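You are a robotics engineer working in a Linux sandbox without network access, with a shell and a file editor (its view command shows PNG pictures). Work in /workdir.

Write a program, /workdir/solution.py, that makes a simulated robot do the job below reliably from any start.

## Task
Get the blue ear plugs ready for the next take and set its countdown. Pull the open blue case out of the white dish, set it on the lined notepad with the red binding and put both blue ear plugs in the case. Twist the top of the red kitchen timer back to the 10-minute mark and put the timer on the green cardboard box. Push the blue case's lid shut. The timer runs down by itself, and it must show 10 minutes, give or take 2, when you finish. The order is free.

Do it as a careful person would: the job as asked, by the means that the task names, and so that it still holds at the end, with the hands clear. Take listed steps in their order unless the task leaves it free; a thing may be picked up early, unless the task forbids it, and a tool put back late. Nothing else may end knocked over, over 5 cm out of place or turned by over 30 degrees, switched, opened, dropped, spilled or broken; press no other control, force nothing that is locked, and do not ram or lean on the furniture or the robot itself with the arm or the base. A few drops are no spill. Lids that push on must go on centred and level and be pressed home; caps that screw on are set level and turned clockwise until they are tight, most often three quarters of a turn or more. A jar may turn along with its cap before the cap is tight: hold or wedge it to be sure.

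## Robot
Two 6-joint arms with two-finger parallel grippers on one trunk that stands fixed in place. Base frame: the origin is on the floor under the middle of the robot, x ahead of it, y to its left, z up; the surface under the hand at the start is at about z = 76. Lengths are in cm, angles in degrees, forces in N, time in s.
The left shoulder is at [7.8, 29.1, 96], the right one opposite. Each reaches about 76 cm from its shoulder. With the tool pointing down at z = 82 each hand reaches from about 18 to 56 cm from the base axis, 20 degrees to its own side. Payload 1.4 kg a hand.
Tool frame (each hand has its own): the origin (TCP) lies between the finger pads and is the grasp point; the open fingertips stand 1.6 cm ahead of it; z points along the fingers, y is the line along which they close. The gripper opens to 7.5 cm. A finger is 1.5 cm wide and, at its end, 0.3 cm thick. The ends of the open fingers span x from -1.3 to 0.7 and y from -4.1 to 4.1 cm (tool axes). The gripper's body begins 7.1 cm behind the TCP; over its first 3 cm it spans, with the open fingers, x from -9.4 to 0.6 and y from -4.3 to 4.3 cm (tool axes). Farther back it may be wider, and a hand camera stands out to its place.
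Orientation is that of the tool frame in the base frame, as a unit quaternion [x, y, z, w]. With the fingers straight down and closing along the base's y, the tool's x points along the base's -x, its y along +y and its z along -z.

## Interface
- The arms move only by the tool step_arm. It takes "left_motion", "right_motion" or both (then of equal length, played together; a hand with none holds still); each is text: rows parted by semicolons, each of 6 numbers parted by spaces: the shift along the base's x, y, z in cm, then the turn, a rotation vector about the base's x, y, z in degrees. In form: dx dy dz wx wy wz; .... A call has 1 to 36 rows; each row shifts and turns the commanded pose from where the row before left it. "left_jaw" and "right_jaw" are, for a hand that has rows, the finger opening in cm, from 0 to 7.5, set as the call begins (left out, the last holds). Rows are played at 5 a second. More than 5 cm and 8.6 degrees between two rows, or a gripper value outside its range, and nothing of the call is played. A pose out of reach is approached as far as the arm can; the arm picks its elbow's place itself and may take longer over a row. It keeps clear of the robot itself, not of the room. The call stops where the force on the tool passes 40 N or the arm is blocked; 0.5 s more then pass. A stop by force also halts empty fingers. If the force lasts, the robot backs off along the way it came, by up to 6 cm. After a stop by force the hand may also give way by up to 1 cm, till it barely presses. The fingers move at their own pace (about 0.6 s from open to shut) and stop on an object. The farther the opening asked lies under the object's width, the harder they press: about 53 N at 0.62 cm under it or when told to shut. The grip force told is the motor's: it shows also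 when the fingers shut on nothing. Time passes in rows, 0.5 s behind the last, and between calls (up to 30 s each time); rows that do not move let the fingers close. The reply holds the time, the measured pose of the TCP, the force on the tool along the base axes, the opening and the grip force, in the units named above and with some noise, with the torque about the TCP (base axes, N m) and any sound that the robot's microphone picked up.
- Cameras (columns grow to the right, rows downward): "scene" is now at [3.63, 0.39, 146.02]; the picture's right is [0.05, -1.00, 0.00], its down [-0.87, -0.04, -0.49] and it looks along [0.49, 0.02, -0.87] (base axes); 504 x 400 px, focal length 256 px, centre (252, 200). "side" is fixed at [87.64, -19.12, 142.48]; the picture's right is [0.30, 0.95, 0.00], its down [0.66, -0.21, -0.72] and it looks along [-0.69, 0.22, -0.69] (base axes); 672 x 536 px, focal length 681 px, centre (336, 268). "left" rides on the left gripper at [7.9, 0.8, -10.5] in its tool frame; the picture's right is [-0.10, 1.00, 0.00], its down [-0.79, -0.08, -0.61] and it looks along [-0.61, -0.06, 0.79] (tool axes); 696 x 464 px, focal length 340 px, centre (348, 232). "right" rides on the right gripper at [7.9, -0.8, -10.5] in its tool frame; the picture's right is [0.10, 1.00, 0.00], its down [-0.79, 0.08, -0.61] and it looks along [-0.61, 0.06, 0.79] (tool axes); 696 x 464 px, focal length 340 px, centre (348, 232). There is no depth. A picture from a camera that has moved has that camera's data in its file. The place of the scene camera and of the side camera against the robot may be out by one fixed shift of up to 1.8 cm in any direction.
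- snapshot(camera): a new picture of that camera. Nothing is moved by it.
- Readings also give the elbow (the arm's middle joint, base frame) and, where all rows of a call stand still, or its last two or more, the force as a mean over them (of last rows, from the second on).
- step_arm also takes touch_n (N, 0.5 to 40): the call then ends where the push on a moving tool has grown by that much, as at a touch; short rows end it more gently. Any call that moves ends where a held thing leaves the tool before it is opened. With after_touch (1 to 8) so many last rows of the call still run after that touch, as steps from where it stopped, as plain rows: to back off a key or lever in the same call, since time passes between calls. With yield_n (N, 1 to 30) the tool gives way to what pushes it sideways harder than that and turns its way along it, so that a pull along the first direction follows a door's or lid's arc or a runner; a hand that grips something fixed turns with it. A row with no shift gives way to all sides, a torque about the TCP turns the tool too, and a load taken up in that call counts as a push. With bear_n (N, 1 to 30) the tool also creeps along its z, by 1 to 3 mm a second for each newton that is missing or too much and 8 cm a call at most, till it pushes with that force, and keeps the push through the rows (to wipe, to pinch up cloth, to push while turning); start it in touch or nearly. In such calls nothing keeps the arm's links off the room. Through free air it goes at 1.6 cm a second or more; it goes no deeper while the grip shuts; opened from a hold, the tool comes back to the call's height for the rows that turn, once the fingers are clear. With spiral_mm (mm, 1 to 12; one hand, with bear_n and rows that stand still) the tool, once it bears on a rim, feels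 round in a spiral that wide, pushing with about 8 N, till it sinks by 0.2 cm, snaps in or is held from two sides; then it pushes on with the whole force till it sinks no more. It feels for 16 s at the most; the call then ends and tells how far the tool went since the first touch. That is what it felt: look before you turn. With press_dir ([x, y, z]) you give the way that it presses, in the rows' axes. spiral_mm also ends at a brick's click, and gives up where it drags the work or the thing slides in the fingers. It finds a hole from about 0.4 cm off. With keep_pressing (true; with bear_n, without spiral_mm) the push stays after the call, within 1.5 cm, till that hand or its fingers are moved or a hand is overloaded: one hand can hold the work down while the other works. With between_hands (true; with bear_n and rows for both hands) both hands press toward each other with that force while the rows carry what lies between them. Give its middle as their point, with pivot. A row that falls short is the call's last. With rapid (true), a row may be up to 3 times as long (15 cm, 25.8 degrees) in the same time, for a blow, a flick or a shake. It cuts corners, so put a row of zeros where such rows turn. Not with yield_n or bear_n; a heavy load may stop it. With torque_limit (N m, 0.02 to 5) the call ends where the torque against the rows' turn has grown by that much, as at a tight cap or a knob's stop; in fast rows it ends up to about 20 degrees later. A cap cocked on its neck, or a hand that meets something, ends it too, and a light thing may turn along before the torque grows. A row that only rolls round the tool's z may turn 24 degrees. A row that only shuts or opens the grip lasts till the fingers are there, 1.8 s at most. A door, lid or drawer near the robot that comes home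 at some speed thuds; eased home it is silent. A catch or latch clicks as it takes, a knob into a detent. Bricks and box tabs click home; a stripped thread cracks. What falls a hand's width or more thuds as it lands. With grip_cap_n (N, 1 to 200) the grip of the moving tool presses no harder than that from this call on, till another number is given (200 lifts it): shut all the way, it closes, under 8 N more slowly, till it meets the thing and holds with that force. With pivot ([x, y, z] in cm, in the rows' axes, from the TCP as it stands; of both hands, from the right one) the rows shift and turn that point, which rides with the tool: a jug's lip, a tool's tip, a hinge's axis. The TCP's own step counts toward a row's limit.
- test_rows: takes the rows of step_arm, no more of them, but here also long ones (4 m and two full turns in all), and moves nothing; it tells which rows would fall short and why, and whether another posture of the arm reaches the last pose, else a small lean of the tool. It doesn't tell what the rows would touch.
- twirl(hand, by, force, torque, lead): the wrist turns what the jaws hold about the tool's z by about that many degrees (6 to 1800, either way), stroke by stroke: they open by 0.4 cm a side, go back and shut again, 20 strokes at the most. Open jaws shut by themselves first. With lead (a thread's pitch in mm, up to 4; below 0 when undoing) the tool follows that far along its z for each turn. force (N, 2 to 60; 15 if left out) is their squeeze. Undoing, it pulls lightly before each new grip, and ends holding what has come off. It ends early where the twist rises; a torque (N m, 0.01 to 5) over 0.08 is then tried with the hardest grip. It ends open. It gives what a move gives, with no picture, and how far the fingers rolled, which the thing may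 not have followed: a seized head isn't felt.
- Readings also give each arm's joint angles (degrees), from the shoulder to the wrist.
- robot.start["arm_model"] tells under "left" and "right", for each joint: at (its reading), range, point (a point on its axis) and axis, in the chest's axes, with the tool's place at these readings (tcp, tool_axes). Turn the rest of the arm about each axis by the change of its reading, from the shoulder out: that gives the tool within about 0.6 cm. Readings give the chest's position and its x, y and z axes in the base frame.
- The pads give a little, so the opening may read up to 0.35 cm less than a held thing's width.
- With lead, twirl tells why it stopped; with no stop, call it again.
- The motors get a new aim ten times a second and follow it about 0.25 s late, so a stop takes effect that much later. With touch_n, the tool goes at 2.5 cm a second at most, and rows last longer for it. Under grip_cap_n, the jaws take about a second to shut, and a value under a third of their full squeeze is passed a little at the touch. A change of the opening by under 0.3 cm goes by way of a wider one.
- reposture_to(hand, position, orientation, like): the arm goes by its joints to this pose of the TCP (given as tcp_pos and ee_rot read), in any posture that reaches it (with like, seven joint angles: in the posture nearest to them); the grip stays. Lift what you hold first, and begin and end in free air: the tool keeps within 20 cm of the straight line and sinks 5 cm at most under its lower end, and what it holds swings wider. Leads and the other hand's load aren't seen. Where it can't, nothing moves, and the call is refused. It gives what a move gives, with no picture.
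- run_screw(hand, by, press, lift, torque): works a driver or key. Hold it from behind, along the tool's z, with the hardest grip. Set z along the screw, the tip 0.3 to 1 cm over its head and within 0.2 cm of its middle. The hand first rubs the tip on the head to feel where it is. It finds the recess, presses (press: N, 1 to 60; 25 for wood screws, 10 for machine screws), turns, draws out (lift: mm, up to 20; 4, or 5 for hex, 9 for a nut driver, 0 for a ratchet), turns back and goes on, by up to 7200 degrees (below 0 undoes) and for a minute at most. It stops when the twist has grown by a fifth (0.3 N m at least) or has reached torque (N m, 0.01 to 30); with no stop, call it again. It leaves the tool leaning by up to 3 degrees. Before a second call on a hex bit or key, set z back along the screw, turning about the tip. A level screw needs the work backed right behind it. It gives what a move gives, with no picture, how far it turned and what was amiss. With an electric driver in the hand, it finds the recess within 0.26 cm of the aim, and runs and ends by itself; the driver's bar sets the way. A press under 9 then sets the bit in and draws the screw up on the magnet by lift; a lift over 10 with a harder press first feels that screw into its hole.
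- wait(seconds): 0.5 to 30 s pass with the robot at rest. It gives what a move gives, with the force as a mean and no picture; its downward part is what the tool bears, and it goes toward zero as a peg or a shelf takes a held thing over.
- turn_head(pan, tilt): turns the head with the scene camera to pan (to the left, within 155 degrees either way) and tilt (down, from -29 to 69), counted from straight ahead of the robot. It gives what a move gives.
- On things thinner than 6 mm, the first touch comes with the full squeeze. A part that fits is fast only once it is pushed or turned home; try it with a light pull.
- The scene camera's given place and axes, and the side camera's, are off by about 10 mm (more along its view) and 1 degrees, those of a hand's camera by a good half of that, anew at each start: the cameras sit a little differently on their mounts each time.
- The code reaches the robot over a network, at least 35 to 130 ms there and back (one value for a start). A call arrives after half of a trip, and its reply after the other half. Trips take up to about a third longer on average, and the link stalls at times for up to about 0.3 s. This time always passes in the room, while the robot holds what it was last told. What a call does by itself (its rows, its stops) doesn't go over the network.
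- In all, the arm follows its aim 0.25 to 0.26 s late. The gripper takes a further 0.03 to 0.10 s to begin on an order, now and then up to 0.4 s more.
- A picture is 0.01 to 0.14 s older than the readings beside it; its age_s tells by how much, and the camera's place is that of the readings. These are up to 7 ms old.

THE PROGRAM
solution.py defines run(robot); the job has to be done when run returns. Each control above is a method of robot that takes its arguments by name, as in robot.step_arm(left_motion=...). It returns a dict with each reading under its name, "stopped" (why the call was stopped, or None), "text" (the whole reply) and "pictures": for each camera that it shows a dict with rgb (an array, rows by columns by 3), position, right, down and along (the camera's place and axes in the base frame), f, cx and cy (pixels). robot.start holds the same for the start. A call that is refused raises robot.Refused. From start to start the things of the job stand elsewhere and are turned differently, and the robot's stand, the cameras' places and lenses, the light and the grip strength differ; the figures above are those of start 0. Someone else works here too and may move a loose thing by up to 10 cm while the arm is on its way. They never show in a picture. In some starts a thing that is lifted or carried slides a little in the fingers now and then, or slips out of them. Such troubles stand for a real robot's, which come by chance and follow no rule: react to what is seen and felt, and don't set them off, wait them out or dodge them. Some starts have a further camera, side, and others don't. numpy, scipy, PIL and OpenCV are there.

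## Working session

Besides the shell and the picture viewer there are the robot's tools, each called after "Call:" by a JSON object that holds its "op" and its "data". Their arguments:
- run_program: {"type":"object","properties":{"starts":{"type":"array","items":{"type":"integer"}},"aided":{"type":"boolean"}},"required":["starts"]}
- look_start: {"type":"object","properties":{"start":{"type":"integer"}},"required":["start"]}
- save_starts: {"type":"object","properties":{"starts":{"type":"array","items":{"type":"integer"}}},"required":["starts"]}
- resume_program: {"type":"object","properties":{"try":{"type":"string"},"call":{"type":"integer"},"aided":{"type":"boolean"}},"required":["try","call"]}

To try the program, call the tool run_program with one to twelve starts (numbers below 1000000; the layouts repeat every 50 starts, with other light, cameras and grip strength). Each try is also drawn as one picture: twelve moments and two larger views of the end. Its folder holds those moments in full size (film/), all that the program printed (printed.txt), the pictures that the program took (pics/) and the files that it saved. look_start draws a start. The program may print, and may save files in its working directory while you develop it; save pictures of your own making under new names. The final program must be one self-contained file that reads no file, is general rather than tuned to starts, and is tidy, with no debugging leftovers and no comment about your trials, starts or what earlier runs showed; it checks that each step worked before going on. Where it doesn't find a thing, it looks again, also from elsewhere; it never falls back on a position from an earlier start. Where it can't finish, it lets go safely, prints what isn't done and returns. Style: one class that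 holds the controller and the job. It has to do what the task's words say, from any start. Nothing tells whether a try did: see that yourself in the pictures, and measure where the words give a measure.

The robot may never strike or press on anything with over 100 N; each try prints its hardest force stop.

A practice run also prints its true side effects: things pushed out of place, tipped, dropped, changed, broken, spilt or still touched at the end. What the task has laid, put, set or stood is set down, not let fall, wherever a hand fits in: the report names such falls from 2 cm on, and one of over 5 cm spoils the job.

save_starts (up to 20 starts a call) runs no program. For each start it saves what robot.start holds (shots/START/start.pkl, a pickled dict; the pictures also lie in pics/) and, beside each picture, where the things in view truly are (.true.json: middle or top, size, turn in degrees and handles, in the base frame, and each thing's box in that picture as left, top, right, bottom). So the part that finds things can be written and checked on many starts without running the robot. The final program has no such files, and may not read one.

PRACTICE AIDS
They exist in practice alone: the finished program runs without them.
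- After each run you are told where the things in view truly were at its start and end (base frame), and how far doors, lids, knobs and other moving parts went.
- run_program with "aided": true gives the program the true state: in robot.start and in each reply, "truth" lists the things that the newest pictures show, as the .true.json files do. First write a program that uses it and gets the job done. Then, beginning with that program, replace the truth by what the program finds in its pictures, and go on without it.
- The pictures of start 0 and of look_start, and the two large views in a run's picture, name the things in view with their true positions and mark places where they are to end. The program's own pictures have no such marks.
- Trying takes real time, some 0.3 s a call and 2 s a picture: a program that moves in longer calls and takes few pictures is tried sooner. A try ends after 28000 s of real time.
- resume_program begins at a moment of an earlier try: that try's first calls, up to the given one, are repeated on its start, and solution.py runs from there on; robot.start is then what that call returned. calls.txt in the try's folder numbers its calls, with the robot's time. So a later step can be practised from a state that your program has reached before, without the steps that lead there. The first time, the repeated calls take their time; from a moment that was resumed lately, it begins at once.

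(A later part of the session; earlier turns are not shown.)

Call:
{"op": "run_program", "data": {"starts": [7,28,3,11,13,14,15,17,18,19,20,21], "aided": true}}

```text
start 7: the program ran to its end; ended at 211 s after 161 calls; force stops 0; side effects: none; picture: runs/020_start7/film.png
truly, at the start (base frame, cm): ear plug case middle [53.7, 17.0, 77.6], turned -45.0 degrees; test log pad middle [35.2, 12.6, 76.3], turned 114.0 degrees; two-flange ear plug middle [42.7, -3.3, 76.6], turned 158.0 degrees; two-flange ear plug middle [35.5, -13.1, 76.6], turned 2.0 degrees; dial middle [60.8, -9.9, 80.8], turned to 104.1 degrees (shut 0.0, open 355.0); kitchen timer middle [60.8, -9.9, 77.7], turned -45.0 degrees; large ear plug box middle [64.9, 1.7, 77.3], turned -147.0 degrees; ear plug case lid middle [51.4, 14.7, 80.1], turned to 120.0 degrees (shut 0.0, open 170.0); demonstration ear block middle [12.8, 53.0, 78.1], turned -45.0 degrees
truly, at the end (base frame, cm): ear plug case middle [35.4, 12.6, 77.5], turned -121.0 degrees; test log pad middle [35.2, 12.6, 76.3], turned 114.0 degrees; two-flange ear plug middle [35.1, 11.7, 77.5], turned 167.0 degrees; two-flange ear plug middle [35.0, 12.8, 77.4], turned -29.0 degrees; dial middle [64.9, 1.5, 83.4], turned to 58.7 degrees (shut 0.0, open 355.0); kitchen timer middle [64.9, 1.5, 80.3], turned -25.0 degrees; large ear plug box middle [65.0, 1.8, 77.3], turned -147.0 degrees; ear plug case lid middle [35.4, 12.6, 78.7], turned to -0.0 degrees (shut 0.0, open 170.0); demonstration ear block middle [12.8, 53.0, 78.1], turned -45.0 degrees
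truly, parts that move: dial turns from 0 (shut) to 355 (open) degrees: 104.1 at the start, 58.7 to 104.1 on the way, 58.7 at the end; ear plug case lid turns from 0 (shut) to 170 (open) degrees: 120 at the start, -0 to 120.2 on the way, -0 at the end; ear plug case lid turns from 0 (shut) to 170 (open) degrees: 120 at the start, 120 to 120 on the way, 120 at the end; ear plug case lid turns from 0 (shut) to 170 (open) degrees: 26 at the start, 26 to 26 on the way, 26 at the end; right mouse button slides from 0 (shut) to 1 (open) mm: -0 at the start, -0 to -0 on the way, -0 at the end; left mouse button slides from 0 (shut) to 1 (open) mm: -0 at the start, -0 to -0 on the way, -0 at the end; mouse wheel turns from 0 (shut) to 360 (open) degrees: -0 at the start, -0 to -0 on the way, -0 at the end; ear plug case lid turns from 0 (shut) to 170 (open) degrees: 120 at the start, 120 to 120 on the way, 120 at the end
Done; the timer shows 9.8 minutes.

start 28: the program ran to its end; ended at 212 s after 163 calls; force stops 0; side effects: none; picture: runs/020_start28/film.png
truly, at the start (base frame, cm): ear plug case middle [60.0, 9.0, 77.6], turned -90.0 degrees; test log pad middle [42.7, 14.7, 76.3], turned -174.0 degrees; two-flange ear plug middle [32.9, 14.9, 76.6], turned -22.0 degrees; two-flange ear plug middle [43.6, -5.3, 76.6], turned 36.0 degrees; dial middle [46.0, -15.0, 80.8], turned to 104.2 degrees (shut 0.0, open 355.0); kitchen timer middle [46.0, -15.0, 77.7], turned -90.0 degrees; large ear plug box middle [63.2, -13.4, 77.3], turned 103.0 degrees; ear plug case lid middle [56.7, 9.0, 80.1], turned to 120.0 degrees (shut 0.0, open 170.0); drying dish middle [60.0, 9.0, 77.2], turned -90.0 degrees
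truly, at the end (base frame, cm): ear plug case middle [43.0, 14.5, 77.5], turned -108.0 degrees; test log pad middle [42.7, 14.7, 76.3], turned -174.0 degrees; two-flange ear plug middle [42.9, 13.8, 77.4], turned -13.0 degrees; two-flange ear plug middle [43.1, 15.1, 77.4], turned 162.0 degrees; dial middle [62.9, -13.5, 83.4], turned to 59.9 degrees (shut 0.0, open 355.0); kitchen timer middle [62.9, -13.5, 80.3], turned -80.0 degrees; large ear plug box middle [63.2, -13.4, 77.3], turned 103.0 degrees; ear plug case lid middle [43.1, 14.4, 78.7], turned to -0.0 degrees (shut 0.0, open 170.0); mobile phone middle [55.3, -50.5, 108.4], turned -112.0 degrees; table tripod middle [60.1, -42.8, 94.2], turned -90.0 degrees; pocket camera middle [60.0, -45.1, 109.4], turned -112.0 degrees; camera head middle [60.3, -44.6, 114.6], turned to -0.0 degrees (shut -45.0, open 45.0); camera swivel arm middle [60.6, -43.5, 114.3], turned to -0.0 degrees (shut -90.0, open 90.0); demonstration ear block middle [56.5, 63.4, 78.1], turned -90.0 degrees
truly, parts that move: dial turns from 0 (shut) to 355 (open) degrees: 104.2 at the start, 59.9 to 104.2 on the way, 59.9 at the end; ear plug case lid turns from 0 (shut) to 170 (open) degrees: 120 at the start, -0 to 120.4 on the way, -0 at the end; camera swivel arm turns from -90 (shut) to 90 (open) degrees: -0 at the start, -0 to -0 on the way, -0 at the end; camera head turns from -45 (shut) to 45 (open) degrees: -0 at the start, -0 to -0 on the way, -0 at the end; ear plug case lid turns from 0 (shut) to 170 (open) degrees: 120 at the start, 120 to 120 on the way, 120 at the end; ear plug case lid turns from 0 (shut) to 170 (open) degrees: 26 at the start, 26 to 26 on the way, 26 at the end; right mouse button slides from 0 (shut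) to 1 (open) mm: -0 at the start, -0 to -0 on the way, -0 at the end; ear plug case lid turns from 0 (shut) to 170 (open) degrees: 120 at the start, 120 to 120 on the way, 120 at the end
Setback: the case is no longer where it was
Done; the timer shows 10.0 minutes.

start 3: the program ran to its end; ended at 201 s after 159 calls; force stops 0; side effects: none; picture: runs/020_start3/film.png
truly, at the start (base frame, cm): ear plug case middle [55.0, 14.0, 77.6], turned -90.0 degrees; test log pad middle [40.1, 2.4, 76.3], turned -87.0 degrees; two-flange ear plug middle [35.6, 22.0, 76.5], turned -85.0 degrees; two-flange ear plug middle [28.7, -7.5, 76.6], turned -10.0 degrees; dial middle [41.0, -10.0, 80.8], turned to 104.2 degrees (shut 0.0, open 355.0); kitchen timer middle [41.0, -10.0, 77.7], turned -90.0 degrees; large ear plug box middle [66.4, -6.9, 77.3], turned -84.0 degrees; ear plug case lid middle [51.7, 14.0, 80.1], turned to 120.0 degrees (shut 0.0, open 170.0); drying dish middle [55.0, 14.0, 77.2], turned -90.0 degrees; table tripod middle [55.1, -37.8, 94.2], turned -90.0 degrees; pocket camera middle [55.0, -40.1, 109.4], turned -112.0 degrees; camera swivel arm middle [55.6, -38.5, 114.3], turned to -0.0 degrees (shut -90.0, open 90.0); mobile phone middle [50.3, -45.5, 108.4], turned -112.0 degrees; camera head middle [55.3, -39.6, 114.6], turned to -0.0 degrees (shut -45.0, open 45.0); camera cable middle [66.4, -33.1, 89.2]; right mouse button middle [69.8, -20.4, 78.5], slid to -0.0 (shut 0.0, open 0.1)
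truly, at the end (base frame, cm): ear plug case middle [40.8, 2.5, 77.5], turned -122.0 degrees; test log pad middle [40.1, 2.4, 76.3], turned -87.0 degrees; two-flange ear plug middle [40.4, 1.8, 77.4], turned -37.0 degrees; two-flange ear plug middle [40.7, 2.8, 77.4], turned -36.0 degrees; dial middle [66.3, -6.9, 83.4], turned to 58.0 degrees (shut 0.0, open 355.0); kitchen timer middle [66.3, -6.9, 80.3], turned -78.0 degrees; large ear plug box middle [66.4, -6.9, 77.3], turned -84.0 degrees; ear plug case lid middle [40.8, 2.4, 78.7], turned to -0.0 degrees (shut 0.0, open 170.0); mobile phone middle [50.3, -45.5, 108.4], turned -112.0 degrees; table tripod middle [55.1, -37.8, 94.2], turned -90.0 degrees; pocket camera middle [55.0, -40.1, 109.4], turned -112.0 degrees; camera head middle [55.3, -39.6, 114.6], turned to -0.0 degrees (shut -45.0, open 45.0); camera swivel arm middle [55.6, -38.5, 114.3], turned to -0.0 degrees (shut -90.0, open 90.0); demonstration ear block middle [51.5, 68.4, 78.1], turned -90.0 degrees; camera cable middle [66.4, -33.1, 89.2]
truly, parts that move: dial turns from 0 (shut) to 355 (open) degrees: 104.2 at the start, 58 to 104.2 on the way, 58 at the end; ear plug case lid turns from 0 (shut) to 170 (open) degrees: 120 at the start, -0 to 120.2 on the way, -0 at the end; camera swivel arm turns from -90 (shut) to 90 (open) degrees: -0 at the start, -0 to -0 on the way, -0 at the end; camera head turns from -45 (shut) to 45 (open) degrees: -0 at the start, -0 to -0 on the way, -0 at the end; right mouse button slides from 0 (shut) to 1 (open) mm: -0 at the start, -0 to -0 on the way, -0 at the end; ear plug case lid turns from 0 (shut) to 170 (open) degrees: 120 at the start, 120 to 120 on the way, 120 at the end; ear plug case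 lid turns from 0 (shut) to 170 (open) degrees: 26 at the start, 26 to 26 on the way, 26 at the end; ear plug case lid turns from 0 (shut) to 170 (open) degrees: 120 at the start, 120 to 120 on the way, 120 at the end
Setback: the timer is no longer where it was
Done; the timer shows 9.7 minutes.

start 11: the program ran to its end; ended at 230 s after 172 calls; force stops 0; side effects: none; picture: runs/020_start11/film.png
truly, at the start (base frame, cm): ear plug case middle [60.0, 4.0, 77.6], turned -90.0 degrees; test log pad middle [47.0, 6.1, 76.3], turned 171.0 degrees; two-flange ear plug middle [26.7, 1.1, 76.5], turned 44.0 degrees; two-flange ear plug middle [43.9, -6.9, 76.6], turned 114.0 degrees; dial middle [46.0, -20.0, 80.8], turned to 104.2 degrees (shut 0.0, open 355.0); kitchen timer middle [46.0, -20.0, 77.7], turned -90.0 degrees; large ear plug box middle [59.7, -17.3, 77.3], turned 178.0 degrees; ear plug case lid middle [56.7, 4.0, 80.1], turned to 120.0 degrees (shut 0.0, open 170.0); drying dish middle [60.0, 4.0, 77.2], turned -90.0 degrees
truly, at the end (base frame, cm): ear plug case middle [45.6, 9.6, 77.5], turned -118.0 degrees; test log pad middle [47.0, 6.1, 76.3], turned 171.0 degrees; two-flange ear plug middle [45.3, 8.9, 77.4], turned 162.0 degrees; two-flange ear plug middle [45.5, 9.9, 77.4], turned 145.0 degrees; dial middle [59.5, -17.4, 83.4], turned to 59.7 degrees (shut 0.0, open 355.0); kitchen timer middle [59.5, -17.4, 80.3], turned -90.0 degrees; large ear plug box middle [59.7, -17.3, 77.3], turned 178.0 degrees; ear plug case lid middle [45.7, 9.5, 78.7], turned to -0.0 degrees (shut 0.0, open 170.0); mobile phone middle [55.3, -55.4, 108.4], turned -112.0 degrees; table tripod middle [60.1, -47.7, 94.2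], turned -90.0 degrees; pocket camera middle [60.0, -50.1, 109.4], turned -112.0 degrees; camera head middle [60.3, -49.5, 114.6], turned to -0.0 degrees (shut -45.0, open 45.0); camera swivel arm middle [60.6, -48.5, 114.3], turned to -0.0 degrees (shut -90.0, open 90.0); demonstration ear block middle [56.5, 58.4, 78.1], turned -90.0 degrees
truly, parts that move: dial turns from 0 (shut) to 355 (open) degrees: 104.2 at the start, 59.7 to 104.2 on the way, 59.7 at the end; ear plug case lid turns from 0 (shut) to 170 (open) degrees: 120 at the start, -0 to 120.2 on the way, -0 at the end; camera head turns from -45 (shut) to 45 (open) degrees: -0 at the start, -0 to -0 on the way, -0 at the end; camera swivel arm turns from -90 (shut) to 90 (open) degrees: -0 at the start, -0 to -0 on the way, -0 at the end; ear plug case lid turns from 0 (shut) to 170 (open) degrees: 120 at the start, 120 to 120 on the way, 120 at the end; ear plug case lid turns from 0 (shut) to 170 (open) degrees: 26 at the start, 26 to 26 on the way, 26 at the end; right mouse button slides from 0 (shut) to 1 (open) mm: -0 at the start, -0 to -0 on the way, -0 at the end; ear plug case lid turns from 0 (shut) to 170 (open) degrees: 120.1 at the start, 120.1 to 120.1 on the way, 120.1 at the end
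Done; the timer shows 10.0 minutes.

start 13: the program ran to its end; ended at 226 s after 174 calls; force stops 0; side effects: none; picture: runs/020_start13/film.png
truly, at the start (base frame, cm): ear plug case middle [60.0, 14.0, 77.6], turned -90.0 degrees; test log pad middle [42.3, 3.7, 76.3], turned 2.0 degrees; two-flange ear plug middle [42.2, 19.6, 76.6], turned 62.0 degrees; two-flange ear plug middle [36.4, 15.0, 76.6], turned -96.0 degrees; dial middle [46.0, -10.0, 80.8], turned to 104.2 degrees (shut 0.0, open 355.0); kitchen timer middle [46.0, -10.0, 77.7], turned -90.0 degrees; large ear plug box middle [65.3, -14.6, 77.3], turned -34.0 degrees; ear plug case lid middle [56.7, 14.0, 80.1], turned to 120.0 degrees (shut 0.0, open 170.0); drying dish middle [60.0, 14.0, 77.2], turned -90.0 degrees; table tripod middle [60.1, -37.7, 94.2], turned -90.0 degrees; pocket camera middle [60.0, -40.1, 109.4], turned -112.0 degrees; mobile phone middle [55.3, -45.4, 108.4], turned -112.0 degrees; camera swivel arm middle [60.6, -38.5, 114.3], turned to -0.0 degrees (shut -90.0, open 90.0); camera head middle [60.3, -39.5, 114.6], turned to -0.0 degrees (shut -45.0, open 45.0)
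truly, at the end (base frame, cm): ear plug case middle [40.4, 5.7, 77.5], turned -117.0 degrees; test log pad middle [42.3, 3.7, 76.3], turned 2.0 degrees; two-flange ear plug middle [40.7, 6.3, 77.4], turned -27.0 degrees; two-flange ear plug middle [39.8, 5.2, 77.4], turned -59.0 degrees; dial middle [65.4, -14.5, 83.4], turned to 57.1 degrees (shut 0.0, open 355.0); kitchen timer middle [65.4, -14.5, 80.3], turned -76.0 degrees; large ear plug box middle [65.3, -14.6, 77.3], turned -34.0 degrees; ear plug case lid middle [40.4, 5.7, 78.7], turned to -0.0 degrees (shut 0.0, open 170.0); mobile phone middle [55.3, -45.4, 108.4], turned -112.0 degrees; table tripod middle [60.1, -37.7, 94.2], turned -90.0 degrees; pocket camera middle [60.0, -40.1, 109.4], turned -112.0 degrees; camera head middle [60.3, -39.5, 114.6], turned to -0.0 degrees (shut -45.0, open 45.0); camera swivel arm middle [60.6, -38.5, 114.3], turned to -0.0 degrees (shut -90.0, open 90.0); demonstration ear block middle [56.5, 68.4, 78.1], turned -90.0 degrees
truly, parts that move: dial turns from 0 (shut) to 355 (open) degrees: 104.2 at the start, 57.1 to 104.2 on the way, 57.1 at the end; ear plug case lid turns from 0 (shut) to 170 (open) degrees: 120 at the start, -0 to 120.3 on the way, -0 at the end; camera swivel arm turns from -90 (shut) to 90 (open) degrees: -0 at the start, -0 to -0 on the way, -0 at the end; camera head turns from -45 (shut) to 45 (open) degrees: -0 at the start, -0 to -0 on the way, -0 at the end; right mouse button slides from 0 (shut) to 1 (open) mm: -0 at the start, -0 to -0 on the way, -0 at the end; ear plug case lid turns from 0 (shut) to 170 (open) degrees: 120 at the start, 120 to 120 on the way, 120 at the end; ear plug case lid turns from 0 (shut) to 170 (open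) degrees: 26 at the start, 26 to 26 on the way, 26 at the end; ear plug case lid turns from 0 (shut) to 170 (open) degrees: 120 at the start, 120 to 120 on the way, 120 at the end
Setback: the right hand did not get there: stopped in row 8 (right hand): the held thing left the tool; the commanded pose is now the measured one
Done; the timer shows 9.5 minutes.

start 14: the program ran to its end; ended at 192 s after 159 calls; force stops 0; side effects: none; picture: runs/020_start14/film.png
truly, at the start (base frame, cm): ear plug case middle [55.0, 9.0, 77.6], turned -90.0 degrees; test log pad middle [39.9, 3.2, 76.3], turned -157.0 degrees; two-flange ear plug middle [26.7, 20.0, 76.6], turned 118.0 degrees; two-flange ear plug middle [22.6, -0.6, 76.6], turned 117.0 degrees; dial middle [41.0, -15.0, 80.8], turned to 104.2 degrees (shut 0.0, open 355.0); kitchen timer middle [41.0, -15.0, 77.7], turned -90.0 degrees; large ear plug box middle [60.4, -21.9, 77.3], turned 35.0 degrees; ear plug case lid middle [51.7, 9.0, 80.1], turned to 120.0 degrees (shut 0.0, open 170.0); drying dish middle [55.0, 9.0, 77.2], turned -90.0 degrees; table tripod middle [55.1, -42.8, 94.2], turned -90.0 degrees; pocket camera middle [55.0, -45.1, 109.4], turned -112.0 degrees; camera swivel arm middle [55.6, -43.5, 114.3], turned to -0.0 degrees (shut -90.0, open 90.0); camera head middle [55.3, -44.6, 114.6], turned to -0.0 degrees (shut -45.0, open 45.0); mobile phone middle [50.3, -50.5, 108.4], turned -112.0 degrees; camera cable middle [66.4, -38.1, 89.2]; right mouse button middle [69.8, -25.4, 78.5], slid to -0.0 (shut 0.0, open 0.1)
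truly, at the end (base frame, cm): ear plug case middle [41.0, 4.0, 77.5], turned -127.0 degrees; test log pad middle [39.9, 3.2, 76.3], turned -157.0 degrees; two-flange ear plug middle [40.8, 3.7, 77.4], turned 138.0 degrees; two-flange ear plug middle [41.6, 4.6, 77.4], turned 136.0 degrees; dial middle [60.1, -22.3, 83.4], turned to 59.4 degrees (shut 0.0, open 355.0); kitchen timer middle [60.1, -22.3, 80.3], turned -90.0 degrees; large ear plug box middle [60.5, -21.9, 77.3], turned 35.0 degrees; ear plug case lid middle [41.1, 3.9, 78.7], turned to -0.0 degrees (shut 0.0, open 170.0); mobile phone middle [50.3, -50.5, 108.4], turned -112.0 degrees; table tripod middle [55.1, -42.8, 94.2], turned -90.0 degrees; pocket camera middle [55.0, -45.1, 109.4], turned -112.0 degrees; camera head middle [55.3, -44.6, 114.6], turned to -0.0 degrees (shut -45.0, open 45.0); camera swivel arm middle [55.6, -43.5, 114.3], turned to -0.0 degrees (shut -90.0, open 90.0); demonstration ear block middle [51.5, 63.4, 78.1], turned -90.0 degrees; camera cable middle [66.4, -38.1, 89.2]
truly, parts that move: dial turns from 0 (shut) to 355 (open) degrees: 104.2 at the start, 59.4 to 104.2 on the way, 59.4 at the end; ear plug case lid turns from 0 (shut) to 170 (open) degrees: 120 at the start, -0 to 120.1 on the way, -0 at the end; camera swivel arm turns from -90 (shut) to 90 (open) degrees: -0 at the start, -0 to -0 on the way, -0 at the end; camera head turns from -45 (shut) to 45 (open) degrees: -0 at the start, -0 to -0 on the way, -0 at the end; right mouse button slides from 0 (shut) to 1 (open) mm: -0 at the start, -0 to -0 on the way, -0 at the end; ear plug case lid turns from 0 (shut) to 170 (open) degrees: 120 at the start, 120 to 120 on the way, 120 at the end; ear plug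 case lid turns from 0 (shut) to 170 (open) degrees: 26 at the start, 26 to 26 on the way, 26 at the end; ear plug case lid turns from 0 (shut) to 170 (open) degrees: 120 at the start, 120 to 120 on the way, 120 at the end
Done; the timer shows 10.0 minutes.

start 15: the program ran to its end; ended at 235 s after 175 calls; force stops 0; side effects: none; picture: runs/020_start15/film.png
truly, at the start (base frame, cm): ear plug case middle [50.0, 9.0, 77.6], turned -90.0 degrees; test log pad middle [35.1, 14.3, 76.3], turned 165.0 degrees; two-flange ear plug middle [29.1, -2.0, 76.6], turned 12.0 degrees; two-flange ear plug middle [20.3, -9.7, 76.6], turned 106.0 degrees; dial middle [36.0, -15.0, 80.8], turned to 104.2 degrees (shut 0.0, open 355.0); kitchen timer middle [36.0, -15.0, 77.7], turned -90.0 degrees; large ear plug box middle [59.8, -10.5, 77.3], turned -1.0 degrees; ear plug case lid middle [46.7, 9.0, 80.1], turned to 120.0 degrees (shut 0.0, open 170.0); drying dish middle [50.0, 9.0, 77.2], turned -90.0 degrees; table tripod middle [50.1, -42.8, 94.2], turned -90.0 degrees; camera cable middle [61.4, -38.1, 89.2]; right mouse button middle [64.8, -25.4, 78.5], slid to -0.0 (shut 0.0, open 0.1); mouse wheel middle [65.5, -26.6, 78.4], turned to -0.0 degrees (shut 0.0, open 360.0); laptop power plug middle [66.3, -31.8, 83.8], turned -154.0 degrees; left mouse button middle [66.6, -27.6, 78.5], slid to -0.0 (shut 0.0, open 0.1); computer mouse middle [67.4, -25.1, 77.7], turned -141.0 degrees
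truly, at the end (base frame, cm): ear plug case middle [35.0, 14.7, 77.5], turned -125.0 degrees; test log pad middle [35.1, 14.3, 76.3], turned 165.0 degrees; two-flange ear plug middle [35.2, 15.1, 77.4], turned -33.0 degrees; two-flange ear plug middle [34.3, 14.4, 77.4], turned 120.0 degrees; dial middle [60.0, -10.7, 83.4], turned to 58.4 degrees (shut 0.0, open 355.0); kitchen timer middle [60.0, -10.7, 80.3], turned -94.0 degrees; large ear plug box middle [60.0, -10.4, 77.3], turned -1.0 degrees; ear plug case lid middle [35.1, 14.6, 78.7], turned to -0.0 degrees (shut 0.0, open 170.0); mobile phone middle [45.3, -50.5, 108.4], turned -112.0 degrees; table tripod middle [50.1, -42.8, 94.2], turned -90.0 degrees; pocket camera middle [50.0, -45.1, 109.4], turned -112.0 degrees; camera head middle [50.3, -44.6, 114.6], turned to -0.0 degrees (shut -45.0, open 45.0); camera swivel arm middle [50.6, -43.5, 114.3], turned to -0.0 degrees (shut -90.0, open 90.0); demonstration ear block middle [46.5, 63.4, 78.1], turned -90.0 degrees; camera cable middle [61.4, -38.1, 89.2]; laptop lid middle [70.3, -49.8, 96.6], turned to 113.5 degrees (shut 0.0, open 135.0)
truly, parts that move: dial turns from 0 (shut) to 355 (open) degrees: 104.2 at the start, 18.5 to 104.2 on the way, 58.4 at the end; ear plug case lid turns from 0 (shut) to 170 (open) degrees: 120 at the start, -0 to 120.2 on the way, -0 at the end; right mouse button slides from 0 (shut) to 1 (open) mm: -0 at the start, -0 to -0 on the way, -0 at the end; mouse wheel turns from 0 (shut) to 360 (open) degrees: -0 at the start, -0 to -0 on the way, -0 at the end; left mouse button slides from 0 (shut) to 1 (open) mm: -0 at the start, -0 to -0 on the way, -0 at the end; laptop lid turns from 0 (shut) to 135 (open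) degrees: 113.5 at the start, 113.5 to 113.5 on the way, 113.5 at the end; camera head turns from -45 (shut) to 45 (open) degrees: -0 at the start, -0 to -0 on the way, -0 at the end; camera swivel arm turns from -90 (shut) to 90 (open) degrees: -0 at the start, -0 to -0 on the way, -0 at the end
Setback: the right hand did not get there: something is in its way
Done; the timer shows 9.7 minutes.

start 17: the program ran to its end; ended at 303 s after 209 calls; force stops 0; side effects: none; picture: runs/020_start17/film.png
truly, at the start (base frame, cm): ear plug case middle [55.0, 4.0, 77.6], turned -90.0 degrees; test log pad middle [32.3, -2.4, 76.3], turned 178.0 degrees; two-flange ear plug middle [26.5, 15.8, 76.6], turned 124.0 degrees; two-flange ear plug middle [20.9, 2.6, 76.6], turned 167.0 degrees; dial middle [41.0, -20.0, 80.8], turned to 104.2 degrees (shut 0.0, open 355.0); kitchen timer middle [41.0, -20.0, 77.7], turned -90.0 degrees; large ear plug box middle [51.9, -15.7, 77.3], turned 92.0 degrees; ear plug case lid middle [51.7, 4.0, 80.1], turned to 120.0 degrees (shut 0.0, open 170.0); drying dish middle [55.0, 4.0, 77.2], turned -90.0 degrees; table tripod middle [55.1, -47.8, 94.2], turned -90.0 degrees
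truly, at the end (base frame, cm): ear plug case middle [32.3, -2.5, 77.5], turned -131.0 degrees; test log pad middle [32.3, -2.4, 76.3], turned 178.0 degrees; two-flange ear plug middle [32.6, -2.3, 77.4], turned 139.0 degrees; two-flange ear plug middle [31.7, -3.0, 77.4], turned 132.0 degrees; dial middle [51.9, -15.9, 83.4], turned to 59.2 degrees (shut 0.0, open 355.0); kitchen timer middle [51.9, -15.9, 80.3], turned -80.0 degrees; large ear plug box middle [51.9, -15.7, 77.3], turned 92.0 degrees; ear plug case lid middle [32.3, -2.5, 78.7], turned to -0.0 degrees (shut 0.0, open 170.0); mobile phone middle [50.3, -55.5, 108.4], turned -112.0 degrees; table tripod middle [55.1, -47.8, 94.2], turned -90.0 degrees; pocket camera middle [55.0, -50.1, 109.4], turned -112.0 degrees; camera head middle [55.3, -49.6, 114.6], turned to -0.0 degrees (shut -45.0, open 45.0); camera swivel arm middle [55.6, -48.5, 114.3], turned to -0.0 degrees (shut -90.0, open 90.0); demonstration ear block middle [51.5, 58.4, 78.1], turned -90.0 degrees; camera cable middle [66.4, -43.1, 89.2]
truly, parts that move: dial turns from 0 (shut) to 355 (open) degrees: 104.2 at the start, 59.2 to 104.2 on the way, 59.2 at the end; ear plug case lid turns from 0 (shut) to 170 (open) degrees: 120 at the start, -0 to 120.1 on the way, -0 at the end; right mouse button slides from 0 (shut) to 1 (open) mm: -0 at the start, -0 to -0 on the way, -0 at the end; mouse wheel turns from 0 (shut) to 360 (open) degrees: -0 at the start, -0 to -0 on the way, -0 at the end; camera head turns from -45 (shut) to 45 (open) degrees: -0 at the start, -0 to -0 on the way, -0 at the end; camera swivel arm turns from -90 (shut) to 90 (open) degrees: -0 at the start, -0 to -0 on the way, -0 at the end; ear plug case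 lid turns from 0 (shut) to 170 (open) degrees: 120 at the start, 120 to 120 on the way, 120 at the end; ear plug case lid turns from 0 (shut) to 170 (open) degrees: 26 at the start, 26 to 26 on the way, 26 at the end
Setback: the plug is no longer where it was
Setback: the plug is no longer where it was
Setback: the plug is no longer where it was
Setback: the plug is no longer where it was
Setback: the plug is no longer where it was
Setback: the right hand did not get there: it fell short
Done; the timer shows 9.9 minutes.

start 18: the program ran to its end; ended at 220 s after 168 calls; force stops 0; side effects: none; picture: runs/020_start18/film.png
truly, at the start (base frame, cm): ear plug case middle [60.0, 9.0, 77.6], turned -90.0 degrees; test log pad middle [44.5, 5.4, 76.3], turned 5.0 degrees; two-flange ear plug middle [34.2, 22.4, 76.6], turned -39.0 degrees; two-flange ear plug middle [26.1, -8.9, 76.6], turned 171.0 degrees; dial middle [46.0, -15.0, 80.8], turned to 104.2 degrees (shut 0.0, open 355.0); kitchen timer middle [46.0, -15.0, 77.7], turned -90.0 degrees; large ear plug box middle [64.5, -9.6, 77.3], turned -25.0 degrees; ear plug case lid middle [56.7, 9.0, 80.1], turned to 120.0 degrees (shut 0.0, open 170.0); drying dish middle [60.0, 9.0, 77.2], turned -90.0 degrees; table tripod middle [60.1, -42.8, 94.2], turned -90.0 degrees; pocket camera middle [60.0, -45.1, 109.4], turned -112.0 degrees
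truly, at the end (base frame, cm): ear plug case middle [42.5, 7.8, 77.5], turned -120.0 degrees; test log pad middle [44.5, 5.4, 76.3], turned 5.0 degrees; two-flange ear plug middle [42.6, 8.0, 77.4], turned -33.0 degrees; two-flange ear plug middle [41.9, 7.2, 77.5], turned 146.0 degrees; dial middle [64.6, -9.7, 83.4], turned to 59.6 degrees (shut 0.0, open 355.0); kitchen timer middle [64.6, -9.7, 80.3], turned -79.0 degrees; large ear plug box middle [64.5, -9.6, 77.3], turned -25.0 degrees; ear plug case lid middle [42.5, 7.8, 78.7], turned to -0.0 degrees (shut 0.0, open 170.0); mobile phone middle [55.3, -50.5, 108.4], turned -112.0 degrees; table tripod middle [60.1, -42.8, 94.2], turned -90.0 degrees; pocket camera middle [60.0, -45.1, 109.4], turned -112.0 degrees; camera head middle [60.3, -44.6, 114.6], turned to -0.0 degrees (shut -45.0, open 45.0); camera swivel arm middle [60.6, -43.5, 114.3], turned to -0.0 degrees (shut -90.0, open 90.0); demonstration ear block middle [56.5, 63.4, 78.1], turned -90.0 degrees
truly, parts that move: dial turns from 0 (shut) to 355 (open) degrees: 104.2 at the start, 59.6 to 104.2 on the way, 59.6 at the end; ear plug case lid turns from 0 (shut) to 170 (open) degrees: 120 at the start, -0 to 120.1 on the way, -0 at the end; camera swivel arm turns from -90 (shut) to 90 (open) degrees: -0 at the start, -0 to -0 on the way, -0 at the end; camera head turns from -45 (shut) to 45 (open) degrees: -0 at the start, -0 to -0 on the way, -0 at the end; ear plug case lid turns from 0 (shut) to 170 (open) degrees: 120 at the start, 120 to 120 on the way, 120 at the end; right mouse button slides from 0 (shut) to 1 (open) mm: -0 at the start, -0 to -0 on the way, -0 at the end; ear plug case lid turns from 0 (shut) to 170 (open)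 degrees: 26 at the start, 26 to 26 on the way, 26 at the end; ear plug case lid turns from 0 (shut) to 170 (open) degrees: 120 at the start, 120 to 120 on the way, 120 at the end
Done; the timer shows 10.0 minutes.

start 19: the program ran to its end; ended at 207 s after 160 calls; force stops 0; side effects: none; picture: runs/020_start19/film.png
truly, at the start (base frame, cm): ear plug case middle [55.0, 4.0, 77.6], turned -90.0 degrees; test log pad middle [41.0, 4.0, 76.3], turned 0.0 degrees; two-flange ear plug middle [36.5, 16.3, 76.6], turned -43.0 degrees; two-flange ear plug middle [27.0, 6.4, 76.6], turned -107.0 degrees; dial middle [41.0, -20.0, 80.8], turned to 104.2 degrees (shut 0.0, open 355.0); kitchen timer middle [41.0, -20.0, 77.7], turned -90.0 degrees; large ear plug box middle [63.0, -13.4, 77.3], turned 87.0 degrees; ear plug case lid middle [51.7, 4.0, 80.1], turned to 120.0 degrees (shut 0.0, open 170.0); drying dish middle [55.0, 4.0, 77.2], turned -90.0 degrees; table tripod middle [55.1, -47.7, 94.2], turned -90.0 degrees
truly, at the end (base frame, cm): ear plug case middle [41.4, 3.6, 77.5], turned -126.0 degrees; test log pad middle [41.0, 4.0, 76.3], turned 0.0 degrees; two-flange ear plug middle [41.8, 4.3, 77.4], turned -28.0 degrees; two-flange ear plug middle [41.2, 3.3, 77.4], turned -38.0 degrees; dial middle [63.1, -13.5, 83.4], turned to 56.9 degrees (shut 0.0, open 355.0); kitchen timer middle [63.1, -13.5, 80.3], turned -80.0 degrees; large ear plug box middle [63.0, -13.4, 77.3], turned 87.0 degrees; ear plug case lid middle [41.5, 3.5, 78.7], turned to -0.0 degrees (shut 0.0, open 170.0); mobile phone middle [50.3, -55.4, 108.4], turned -112.0 degrees; table tripod middle [55.1, -47.7, 94.2], turned -90.0 degrees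; pocket camera middle [55.0, -50.1, 109.4], turned -112.0 degrees; camera head middle [55.3, -49.5, 114.6], turned to -0.0 degrees (shut -45.0, open 45.0); camera swivel arm middle [55.6, -48.5, 114.3], turned to -0.0 degrees (shut -90.0, open 90.0); demonstration ear block middle [51.5, 58.4, 78.1], turned -90.0 degrees; camera cable middle [66.4, -43.1, 89.2]
truly, parts that move: dial turns from 0 (shut) to 355 (open) degrees: 104.2 at the start, 56.9 to 104.2 on the way, 56.9 at the end; ear plug case lid turns from 0 (shut) to 170 (open) degrees: 120 at the start, -0 to 120.2 on the way, -0 at the end; camera swivel arm turns from -90 (shut) to 90 (open) degrees: -0 at the start, -0 to -0 on the way, -0 at the end; right mouse button slides from 0 (shut) to 1 (open) mm: -0 at the start, -0 to -0 on the way, -0 at the end; camera head turns from -45 (shut) to 45 (open) degrees: -0 at the start, -0 to -0 on the way, -0 at the end; mouse wheel turns from 0 (shut) to 360 (open) degrees: -0 at the start, -0 to -0 on the way, -0 at the end; ear plug case lid turns from 0 (shut) to 170 (open) degrees: 120 at the start, 120 to 120 on the way, 120 at the end; ear plug case lid turns from 0 (shut) to 170 (open) degrees: 26 at the start, 26 to 26 on the way, 26 at the end
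Setback: the timer is no longer where it was
Done; the timer shows 9.5 minutes.

start 20: the program ran to its end; ended at 189 s after 158 calls; force stops 0; side effects: none; picture: runs/020_start20/film.png
truly, at the start (base frame, cm): ear plug case middle [55.0, 9.0, 77.6], turned -90.0 degrees; test log pad middle [39.3, 3.0, 76.3], turned 148.0 degrees; two-flange ear plug middle [40.7, 20.6, 76.6], turned 164.0 degrees; two-flange ear plug middle [21.1, 7.2, 76.6], turned -141.0 degrees; dial middle [41.0, -15.0, 80.8], turned to 104.2 degrees (shut 0.0, open 355.0); kitchen timer middle [41.0, -15.0, 77.7], turned -90.0 degrees; large ear plug box middle [61.5, -23.0, 77.3], turned -178.0 degrees; ear plug case lid middle [51.7, 9.0, 80.1], turned to 120.0 degrees (shut 0.0, open 170.0); drying dish middle [55.0, 9.0, 77.2], turned -90.0 degrees; table tripod middle [55.1, -42.8, 94.2], turned -90.0 degrees; mobile phone middle [50.3, -50.5, 108.4], turned -112.0 degrees; camera cable middle [66.4, -38.1, 89.2]; right mouse button middle [69.8, -25.4, 78.5], slid to -0.0 (shut 0.0, open 0.1)
truly, at the end (base frame, cm): ear plug case middle [39.5, 2.7, 77.5], turned -126.0 degrees; test log pad middle [39.3, 3.0, 76.3], turned 148.0 degrees; two-flange ear plug middle [39.8, 3.0, 77.4], turned 142.0 degrees; two-flange ear plug middle [39.0, 2.2, 77.4], turned 142.0 degrees; dial middle [61.2, -23.2, 83.4], turned to 59.5 degrees (shut 0.0, open 355.0); kitchen timer middle [61.2, -23.2, 80.3], turned -89.0 degrees; large ear plug box middle [61.6, -23.0, 77.3], turned -179.0 degrees; ear plug case lid middle [39.6, 2.7, 78.7], turned to -0.0 degrees (shut 0.0, open 170.0); mobile phone middle [50.3, -50.5, 108.4], turned -112.0 degrees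; table tripod middle [55.1, -42.8, 94.2], turned -90.0 degrees; pocket camera middle [55.0, -45.1, 109.4], turned -112.0 degrees; camera head middle [55.3, -44.6, 114.6], turned to -0.0 degrees (shut -45.0, open 45.0); camera swivel arm middle [55.6, -43.5, 114.3], turned to -0.0 degrees (shut -90.0, open 90.0); demonstration ear block middle [51.5, 63.4, 78.1], turned -90.0 degrees; camera cable middle [66.4, -38.1, 89.2]
truly, parts that move: dial turns from 0 (shut) to 355 (open) degrees: 104.2 at the start, 59.5 to 104.2 on the way, 59.5 at the end; ear plug case lid turns from 0 (shut) to 170 (open) degrees: 120 at the start, -0 to 120.1 on the way, -0 at the end; right mouse button slides from 0 (shut) to 1 (open) mm: -0 at the start, -0 to -0 on the way, -0 at the end; mouse wheel turns from 0 (shut) to 360 (open) degrees: -0 at the start, -0 to -0 on the way, -0 at the end; left mouse button slides from 0 (shut) to 1 (open) mm: -0 at the start, -0 to -0 on the way, -0 at the end; camera head turns from -45 (shut) to 45 (open) degrees: -0 at the start, -0 to -0 on the way, -0 at the end; camera swivel arm turns from -90 (shut) to 90 (open) degrees: -0 at the start, -0 to -0 on the way, -0 at the end; ear plug case lid turns from 0 (shut) to 170 (open) degrees: 120 at the start, 120 to 120 on the way, 120 at the end
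Done; the timer shows 10.0 minutes.

start 21: the program ran to its end; ended at 189 s after 163 calls; force stops 0; side effects: none; picture: runs/020_start21/film.png
truly, at the start (base frame, cm): ear plug case middle [55.0, 9.0, 77.6], turned -90.0 degrees; test log pad middle [41.9, 23.1, 76.3], turned -1.0 degrees; two-flange ear plug middle [43.3, 11.9, 76.6], turned 61.0 degrees; two-flange ear plug middle [26.1, 3.9, 76.6], turned 92.0 degrees; dial middle [41.0, -15.0, 80.8], turned to 104.2 degrees (shut 0.0, open 355.0); kitchen timer middle [41.0, -15.0, 77.7], turned -90.0 degrees; large ear plug box middle [51.6, -8.9, 77.3], turned 160.0 degrees; ear plug case lid middle [51.7, 9.0, 80.1], turned to 120.0 degrees (shut 0.0, open 170.0); drying dish middle [55.0, 9.0, 77.2], turned -90.0 degrees
truly, at the end (base frame, cm): ear plug case middle [42.2, 23.1, 77.5], turned -101.0 degrees; test log pad middle [41.9, 23.1, 76.3], turned -1.0 degrees; two-flange ear plug middle [42.2, 23.5, 77.4], turned -11.0 degrees; two-flange ear plug middle [42.2, 22.4, 77.4], turned 175.0 degrees; dial middle [50.9, -9.6, 83.4], turned to 59.8 degrees (shut 0.0, open 355.0); kitchen timer middle [50.9, -9.6, 80.3], turned -70.0 degrees; large ear plug box middle [51.6, -8.9, 77.3], turned 160.0 degrees; ear plug case lid middle [42.2, 23.1, 78.7], turned to -0.0 degrees (shut 0.0, open 170.0); mobile phone middle [50.3, -50.4, 108.4], turned -112.0 degrees; table tripod middle [55.1, -42.7, 94.2], turned -90.0 degrees; pocket camera middle [55.0, -45.1, 109.4], turned -112.0 degrees; camera head middle [55.3, -44.5, 114.6], turned to -0.0 degrees (shut -45.0, open 45.0); camera swivel arm middle [55.6, -43.5, 114.3], turned to -0.0 degrees (shut -90.0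, open 90.0); demonstration ear block middle [51.5, 63.4, 78.1], turned -90.0 degrees; camera cable middle [66.4, -38.1, 89.2]
truly, parts that move: dial turns from 0 (shut) to 355 (open) degrees: 104.2 at the start, 59.8 to 104.2 on the way, 59.8 at the end; ear plug case lid turns from 0 (shut) to 170 (open) degrees: 120 at the start, -0 to 120.1 on the way, -0 at the end; right mouse button slides from 0 (shut) to 1 (open) mm: -0 at the start, -0 to -0 on the way, -0 at the end; mouse wheel turns from 0 (shut) to 360 (open) degrees: -0 at the start, -0 to -0 on the way, -0 at the end; left mouse button slides from 0 (shut) to 1 (open) mm: -0 at the start, -0 to -0 on the way, -0 at the end; camera head turns from -45 (shut) to 45 (open) degrees: -0 at the start, -0 to -0 on the way, -0 at the end; camera swivel arm turns from -90 (shut) to 90 (open) degrees: -0 at the start, -0 to -0 on the way, -0 at the end; ear plug case lid turns from 0 (shut) to 170 (open) degrees: 120 at the start, 120 to 120 on the way, 120 at the end
Done; the timer shows 10.0 minutes.
```

```bash
cd /workdir && wc -l src/*.py && cat src/a_geo.py
```

```text
  181 src/a_geo.py
  370 src/b_vis.py
  313 src/c_ctl.py
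  568 src/d_job.py
   97 src/z_dev.py
 1529 total
"""Pack the blue ear plugs into their case on the notepad and set the kitchen timer.

Lengths are in cm and angles in degrees. Things are found by their colour and
located by fitting their outlines. Every picture also refines, in one Kalman
filter, how the arms and cameras truly lie against their readings.
"""
from collections import Counter
from itertools import product
from types import SimpleNamespace

import cv2
import numpy as np
from scipy.ndimage import gaussian_filter1d, map_coordinates
from scipy.spatial import ConvexHull
from scipy.spatial.transform import Rotation

HANDS = ('left', 'right')
TABLE = 76.0
UP = np.array([0.0, 0.0, 1.0])
WIDE = 7.5
TIP = 1.6
FINGERTIP = np.array([-0.16, 0.0, TIP])

PAD_HEIGHT, BOX_HEIGHT, DISH_FLOOR = 0.68, 2.6, 0.8
CASE_RADIUS, CASE_HEIGHT, LID_TOP = 1.91, 1.61, 2.08
TIMER_RADIUS, TIMER_HEIGHT = 3.11, 6.3


# ---------------------------------------------------------------- geometry

def turn(vector):
    """Rotation matrix of a rotation vector."""
    return cv2.Rodrigues(np.radians(np.asarray(vector, float)))[0]


def turn_between(first, second):
    """Rotation vector that takes one orientation to another."""
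    return Rotation.from_matrix(second @ first.T).as_rotvec(degrees=True)


def heading(yaw):
    return np.array([np.cos(np.radians(yaw)), np.sin(np.radians(yaw)), 0.0])


def yaw_of(vector):
    return np.degrees(np.arctan2(vector[1], vector[0]))


def wrap(angle, period=360.0):
    return (angle + period / 2) % period - period / 2


def apart(first, second):
    """Distance between two places, seen from above."""
    return np.hypot(first[0] - second[0], first[1] - second[1])


def tool_axes(yaw, lean=0.0, roll=0.0):
    """Fingers down, the camera looking along yaw, the fingertips tipped forward by lean and sideways by roll."""
    return turn(UP * yaw) @ turn([roll, 0, 0]) @ turn([0, -lean, 0]) @ np.diag([-1.0, 1.0, -1.0])


def tool_at(spot, axes, point=FINGERTIP):
    """The tool pose that puts a point of the tool on a spot."""
    return spot - axes @ point, axes


def raised(pose, height):
    return pose[0] + height * UP, pose[1]


def hover(pose, height):
    """A tool pose drawn back to this height, half upward and half along the fingers."""
    way = UP - pose[1][:, 2]
    return pose[0] + way * height / way[2], pose[1]


def block(xs, ys, zs):
    return np.array([[x, y, z] for x in xs for y in ys for z in zs], float)


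def lathe(profile, sides=36):
    """Corners of a round body with these (radius, height) pairs."""
    ring = np.array([heading(a) for a in np.arange(sides) * 360 / sides])
    return np.vstack([radius * ring + height * UP for radius, height in profile])


def solid(corners):
    """The planes that bound a convex body."""
    return np.unique(ConvexHull(corners).equations.round(4), axis=0)


def clearance(planes, points):
    return (points @ planes[:, :3].T + planes[:, 3]).max(1).min()


def cheapest(options, cost, surcharge, limit=np.inf):
    """The option with the least cost plus surcharge, and that sum. Surcharges are reckoned only where needed."""
    best = None
    for option in sorted(options, key=lambda option: cost(*option)):
        if cost(*option) >= limit:
            break
        total = cost(*option) + surcharge(*option)
        if total < limit:
            best, limit = option, total
    return best, limit


def robust_fit(misfit, first, mean, information, scales, weight=1.0):
    """Gauss-Newton with a prior and a narrowing Cauchy loss: the values and their information."""
    values = np.array(first, float)
    for scale in scales:
        errors = misfit(values)
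        slopes = np.array([misfit(values + step) - errors for step in np.eye(len(values)) * 2e-3]) / 2e-3
        weighted = slopes * weight / (scale ** 2 + errors ** 2)
        total = information + weighted @ slopes.T
        values -= np.linalg.solve(total, information @ (values - mean) + weighted @ errors)
    return values, total


# ---------------------------------------------------------------- arms

JOINTS = [0, 1, 3, 4, 5, 6]
MID_POSTURE = np.array([30.0, 40.0, 75.0, 60.0, 90.0, 0.0])
# An arm's errors: joint offsets, joint gains, shift and tilt of its foot, and the joints' present play.
PLAY = np.array([0.15, 0.15, 0.15, 0.2, 0.2, 0.2])
ARM_SPREAD = np.r_[[1.5] * 6, [0.7, 1.5, 1.5, 1.5, 1.0, 0.3], [0.9] * 3, [0.7] * 2, PLAY]


def forward(arm, joints, errors=None):
    """Tool place and axes, and the joints' points and axes; with errors, where they truly are."""
    axes, shift = np.eye(3), np.zeros(3)
    if errors is not None:
        joints = joints + errors[:6] + errors[6:12] * (joints - MID_POSTURE) / 100 + errors[17:]
        axes = turn([errors[15], errors[16], 0.0])
        shift = arm.points[0] - axes @ arm.points[0] + errors[12:15]
    points, directions = [], []
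    for axis, point, angle in zip(arm.axes, arm.points, joints - arm.at):
        points.append(axes @ point + shift)
        directions.append(axes @ axis)
        axes = axes @ turn(axis * angle)
        shift = points[-1] - axes @ point
    return axes @ arm.tcp + shift, axes @ arm.tool, np.array(points), np.array(directions)


def inverse(arm, place, axes, near=MID_POSTURE, errors=None):
    """Joint angles for a tool pose, heedless of their ranges; None if the arm is too short."""
    joints = np.array(near, float)
    for _ in range(30):
        at, at_axes, points, directions = forward(arm, joints, errors)
        miss = np.r_[place - at, 20 * np.radians(turn_between(at_axes, axes))]
        if np.linalg.norm(miss) < 0.005:
            return joints
        slopes = np.vstack([np.cross(directions, at - points).T, 20 * directions.T])
        step = np.degrees(np.linalg.solve(slopes.T @ slopes + 0.05 * np.eye(6), slopes.T @ miss))
        joints += step * min(1.0, 25 / np.abs(step).max())
    return None


def leeway(arm, joints):
    """How far the joints are from the ends of their ranges and the elbow from being stretched."""
    return min((joints - arm.ranges[:, 0]).min() - 1.5, (arm.ranges[:, 1] - joints).min() - 1.5, (joints[2] - 22) / 3)


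def gripper_parts(gap):
    """The fingers and the gripper's body as convex pieces in the tool frame."""
    sections = [block([0.52, -0.85], [0, 0.3], [TIP]), block([0.6, -2.8], [0, 0.75], [-1.2]),
                block([0.6, -4.8], [0, 2.4], [-5.0]), block([0.6, -9.0], [0, 2.5], [-7.1])]
    parts = [(np.vstack(pair) + [0, gap / 2, 0]) * [1, side, 1]
             for side in (1, -1) for pair in zip(sections, sections[1:])]
    return parts + [block([0.6, -9.4], [-4.6, 4.6], [-6.2, -10.5])]


def gripper_points(gap):
    """Points all over the fingers, the gripper's body and its camera."""
    blends = [np.linspace([1, 0], [0, 1], count) for count in (6, 4, 2)]
    filled = [np.einsum('ia,jb,kc,abcd->ijkd', *blends, part.reshape(2, 2, 2, 3)).reshape(-1, 3)
              for part in gripper_parts(gap)]
    return np.vstack(filled + [lathe([(1.4, 2.6), (2.7, 1.3), (3.0, -0.5)], 10) + [7.9, 0.0, -10.5]])
```

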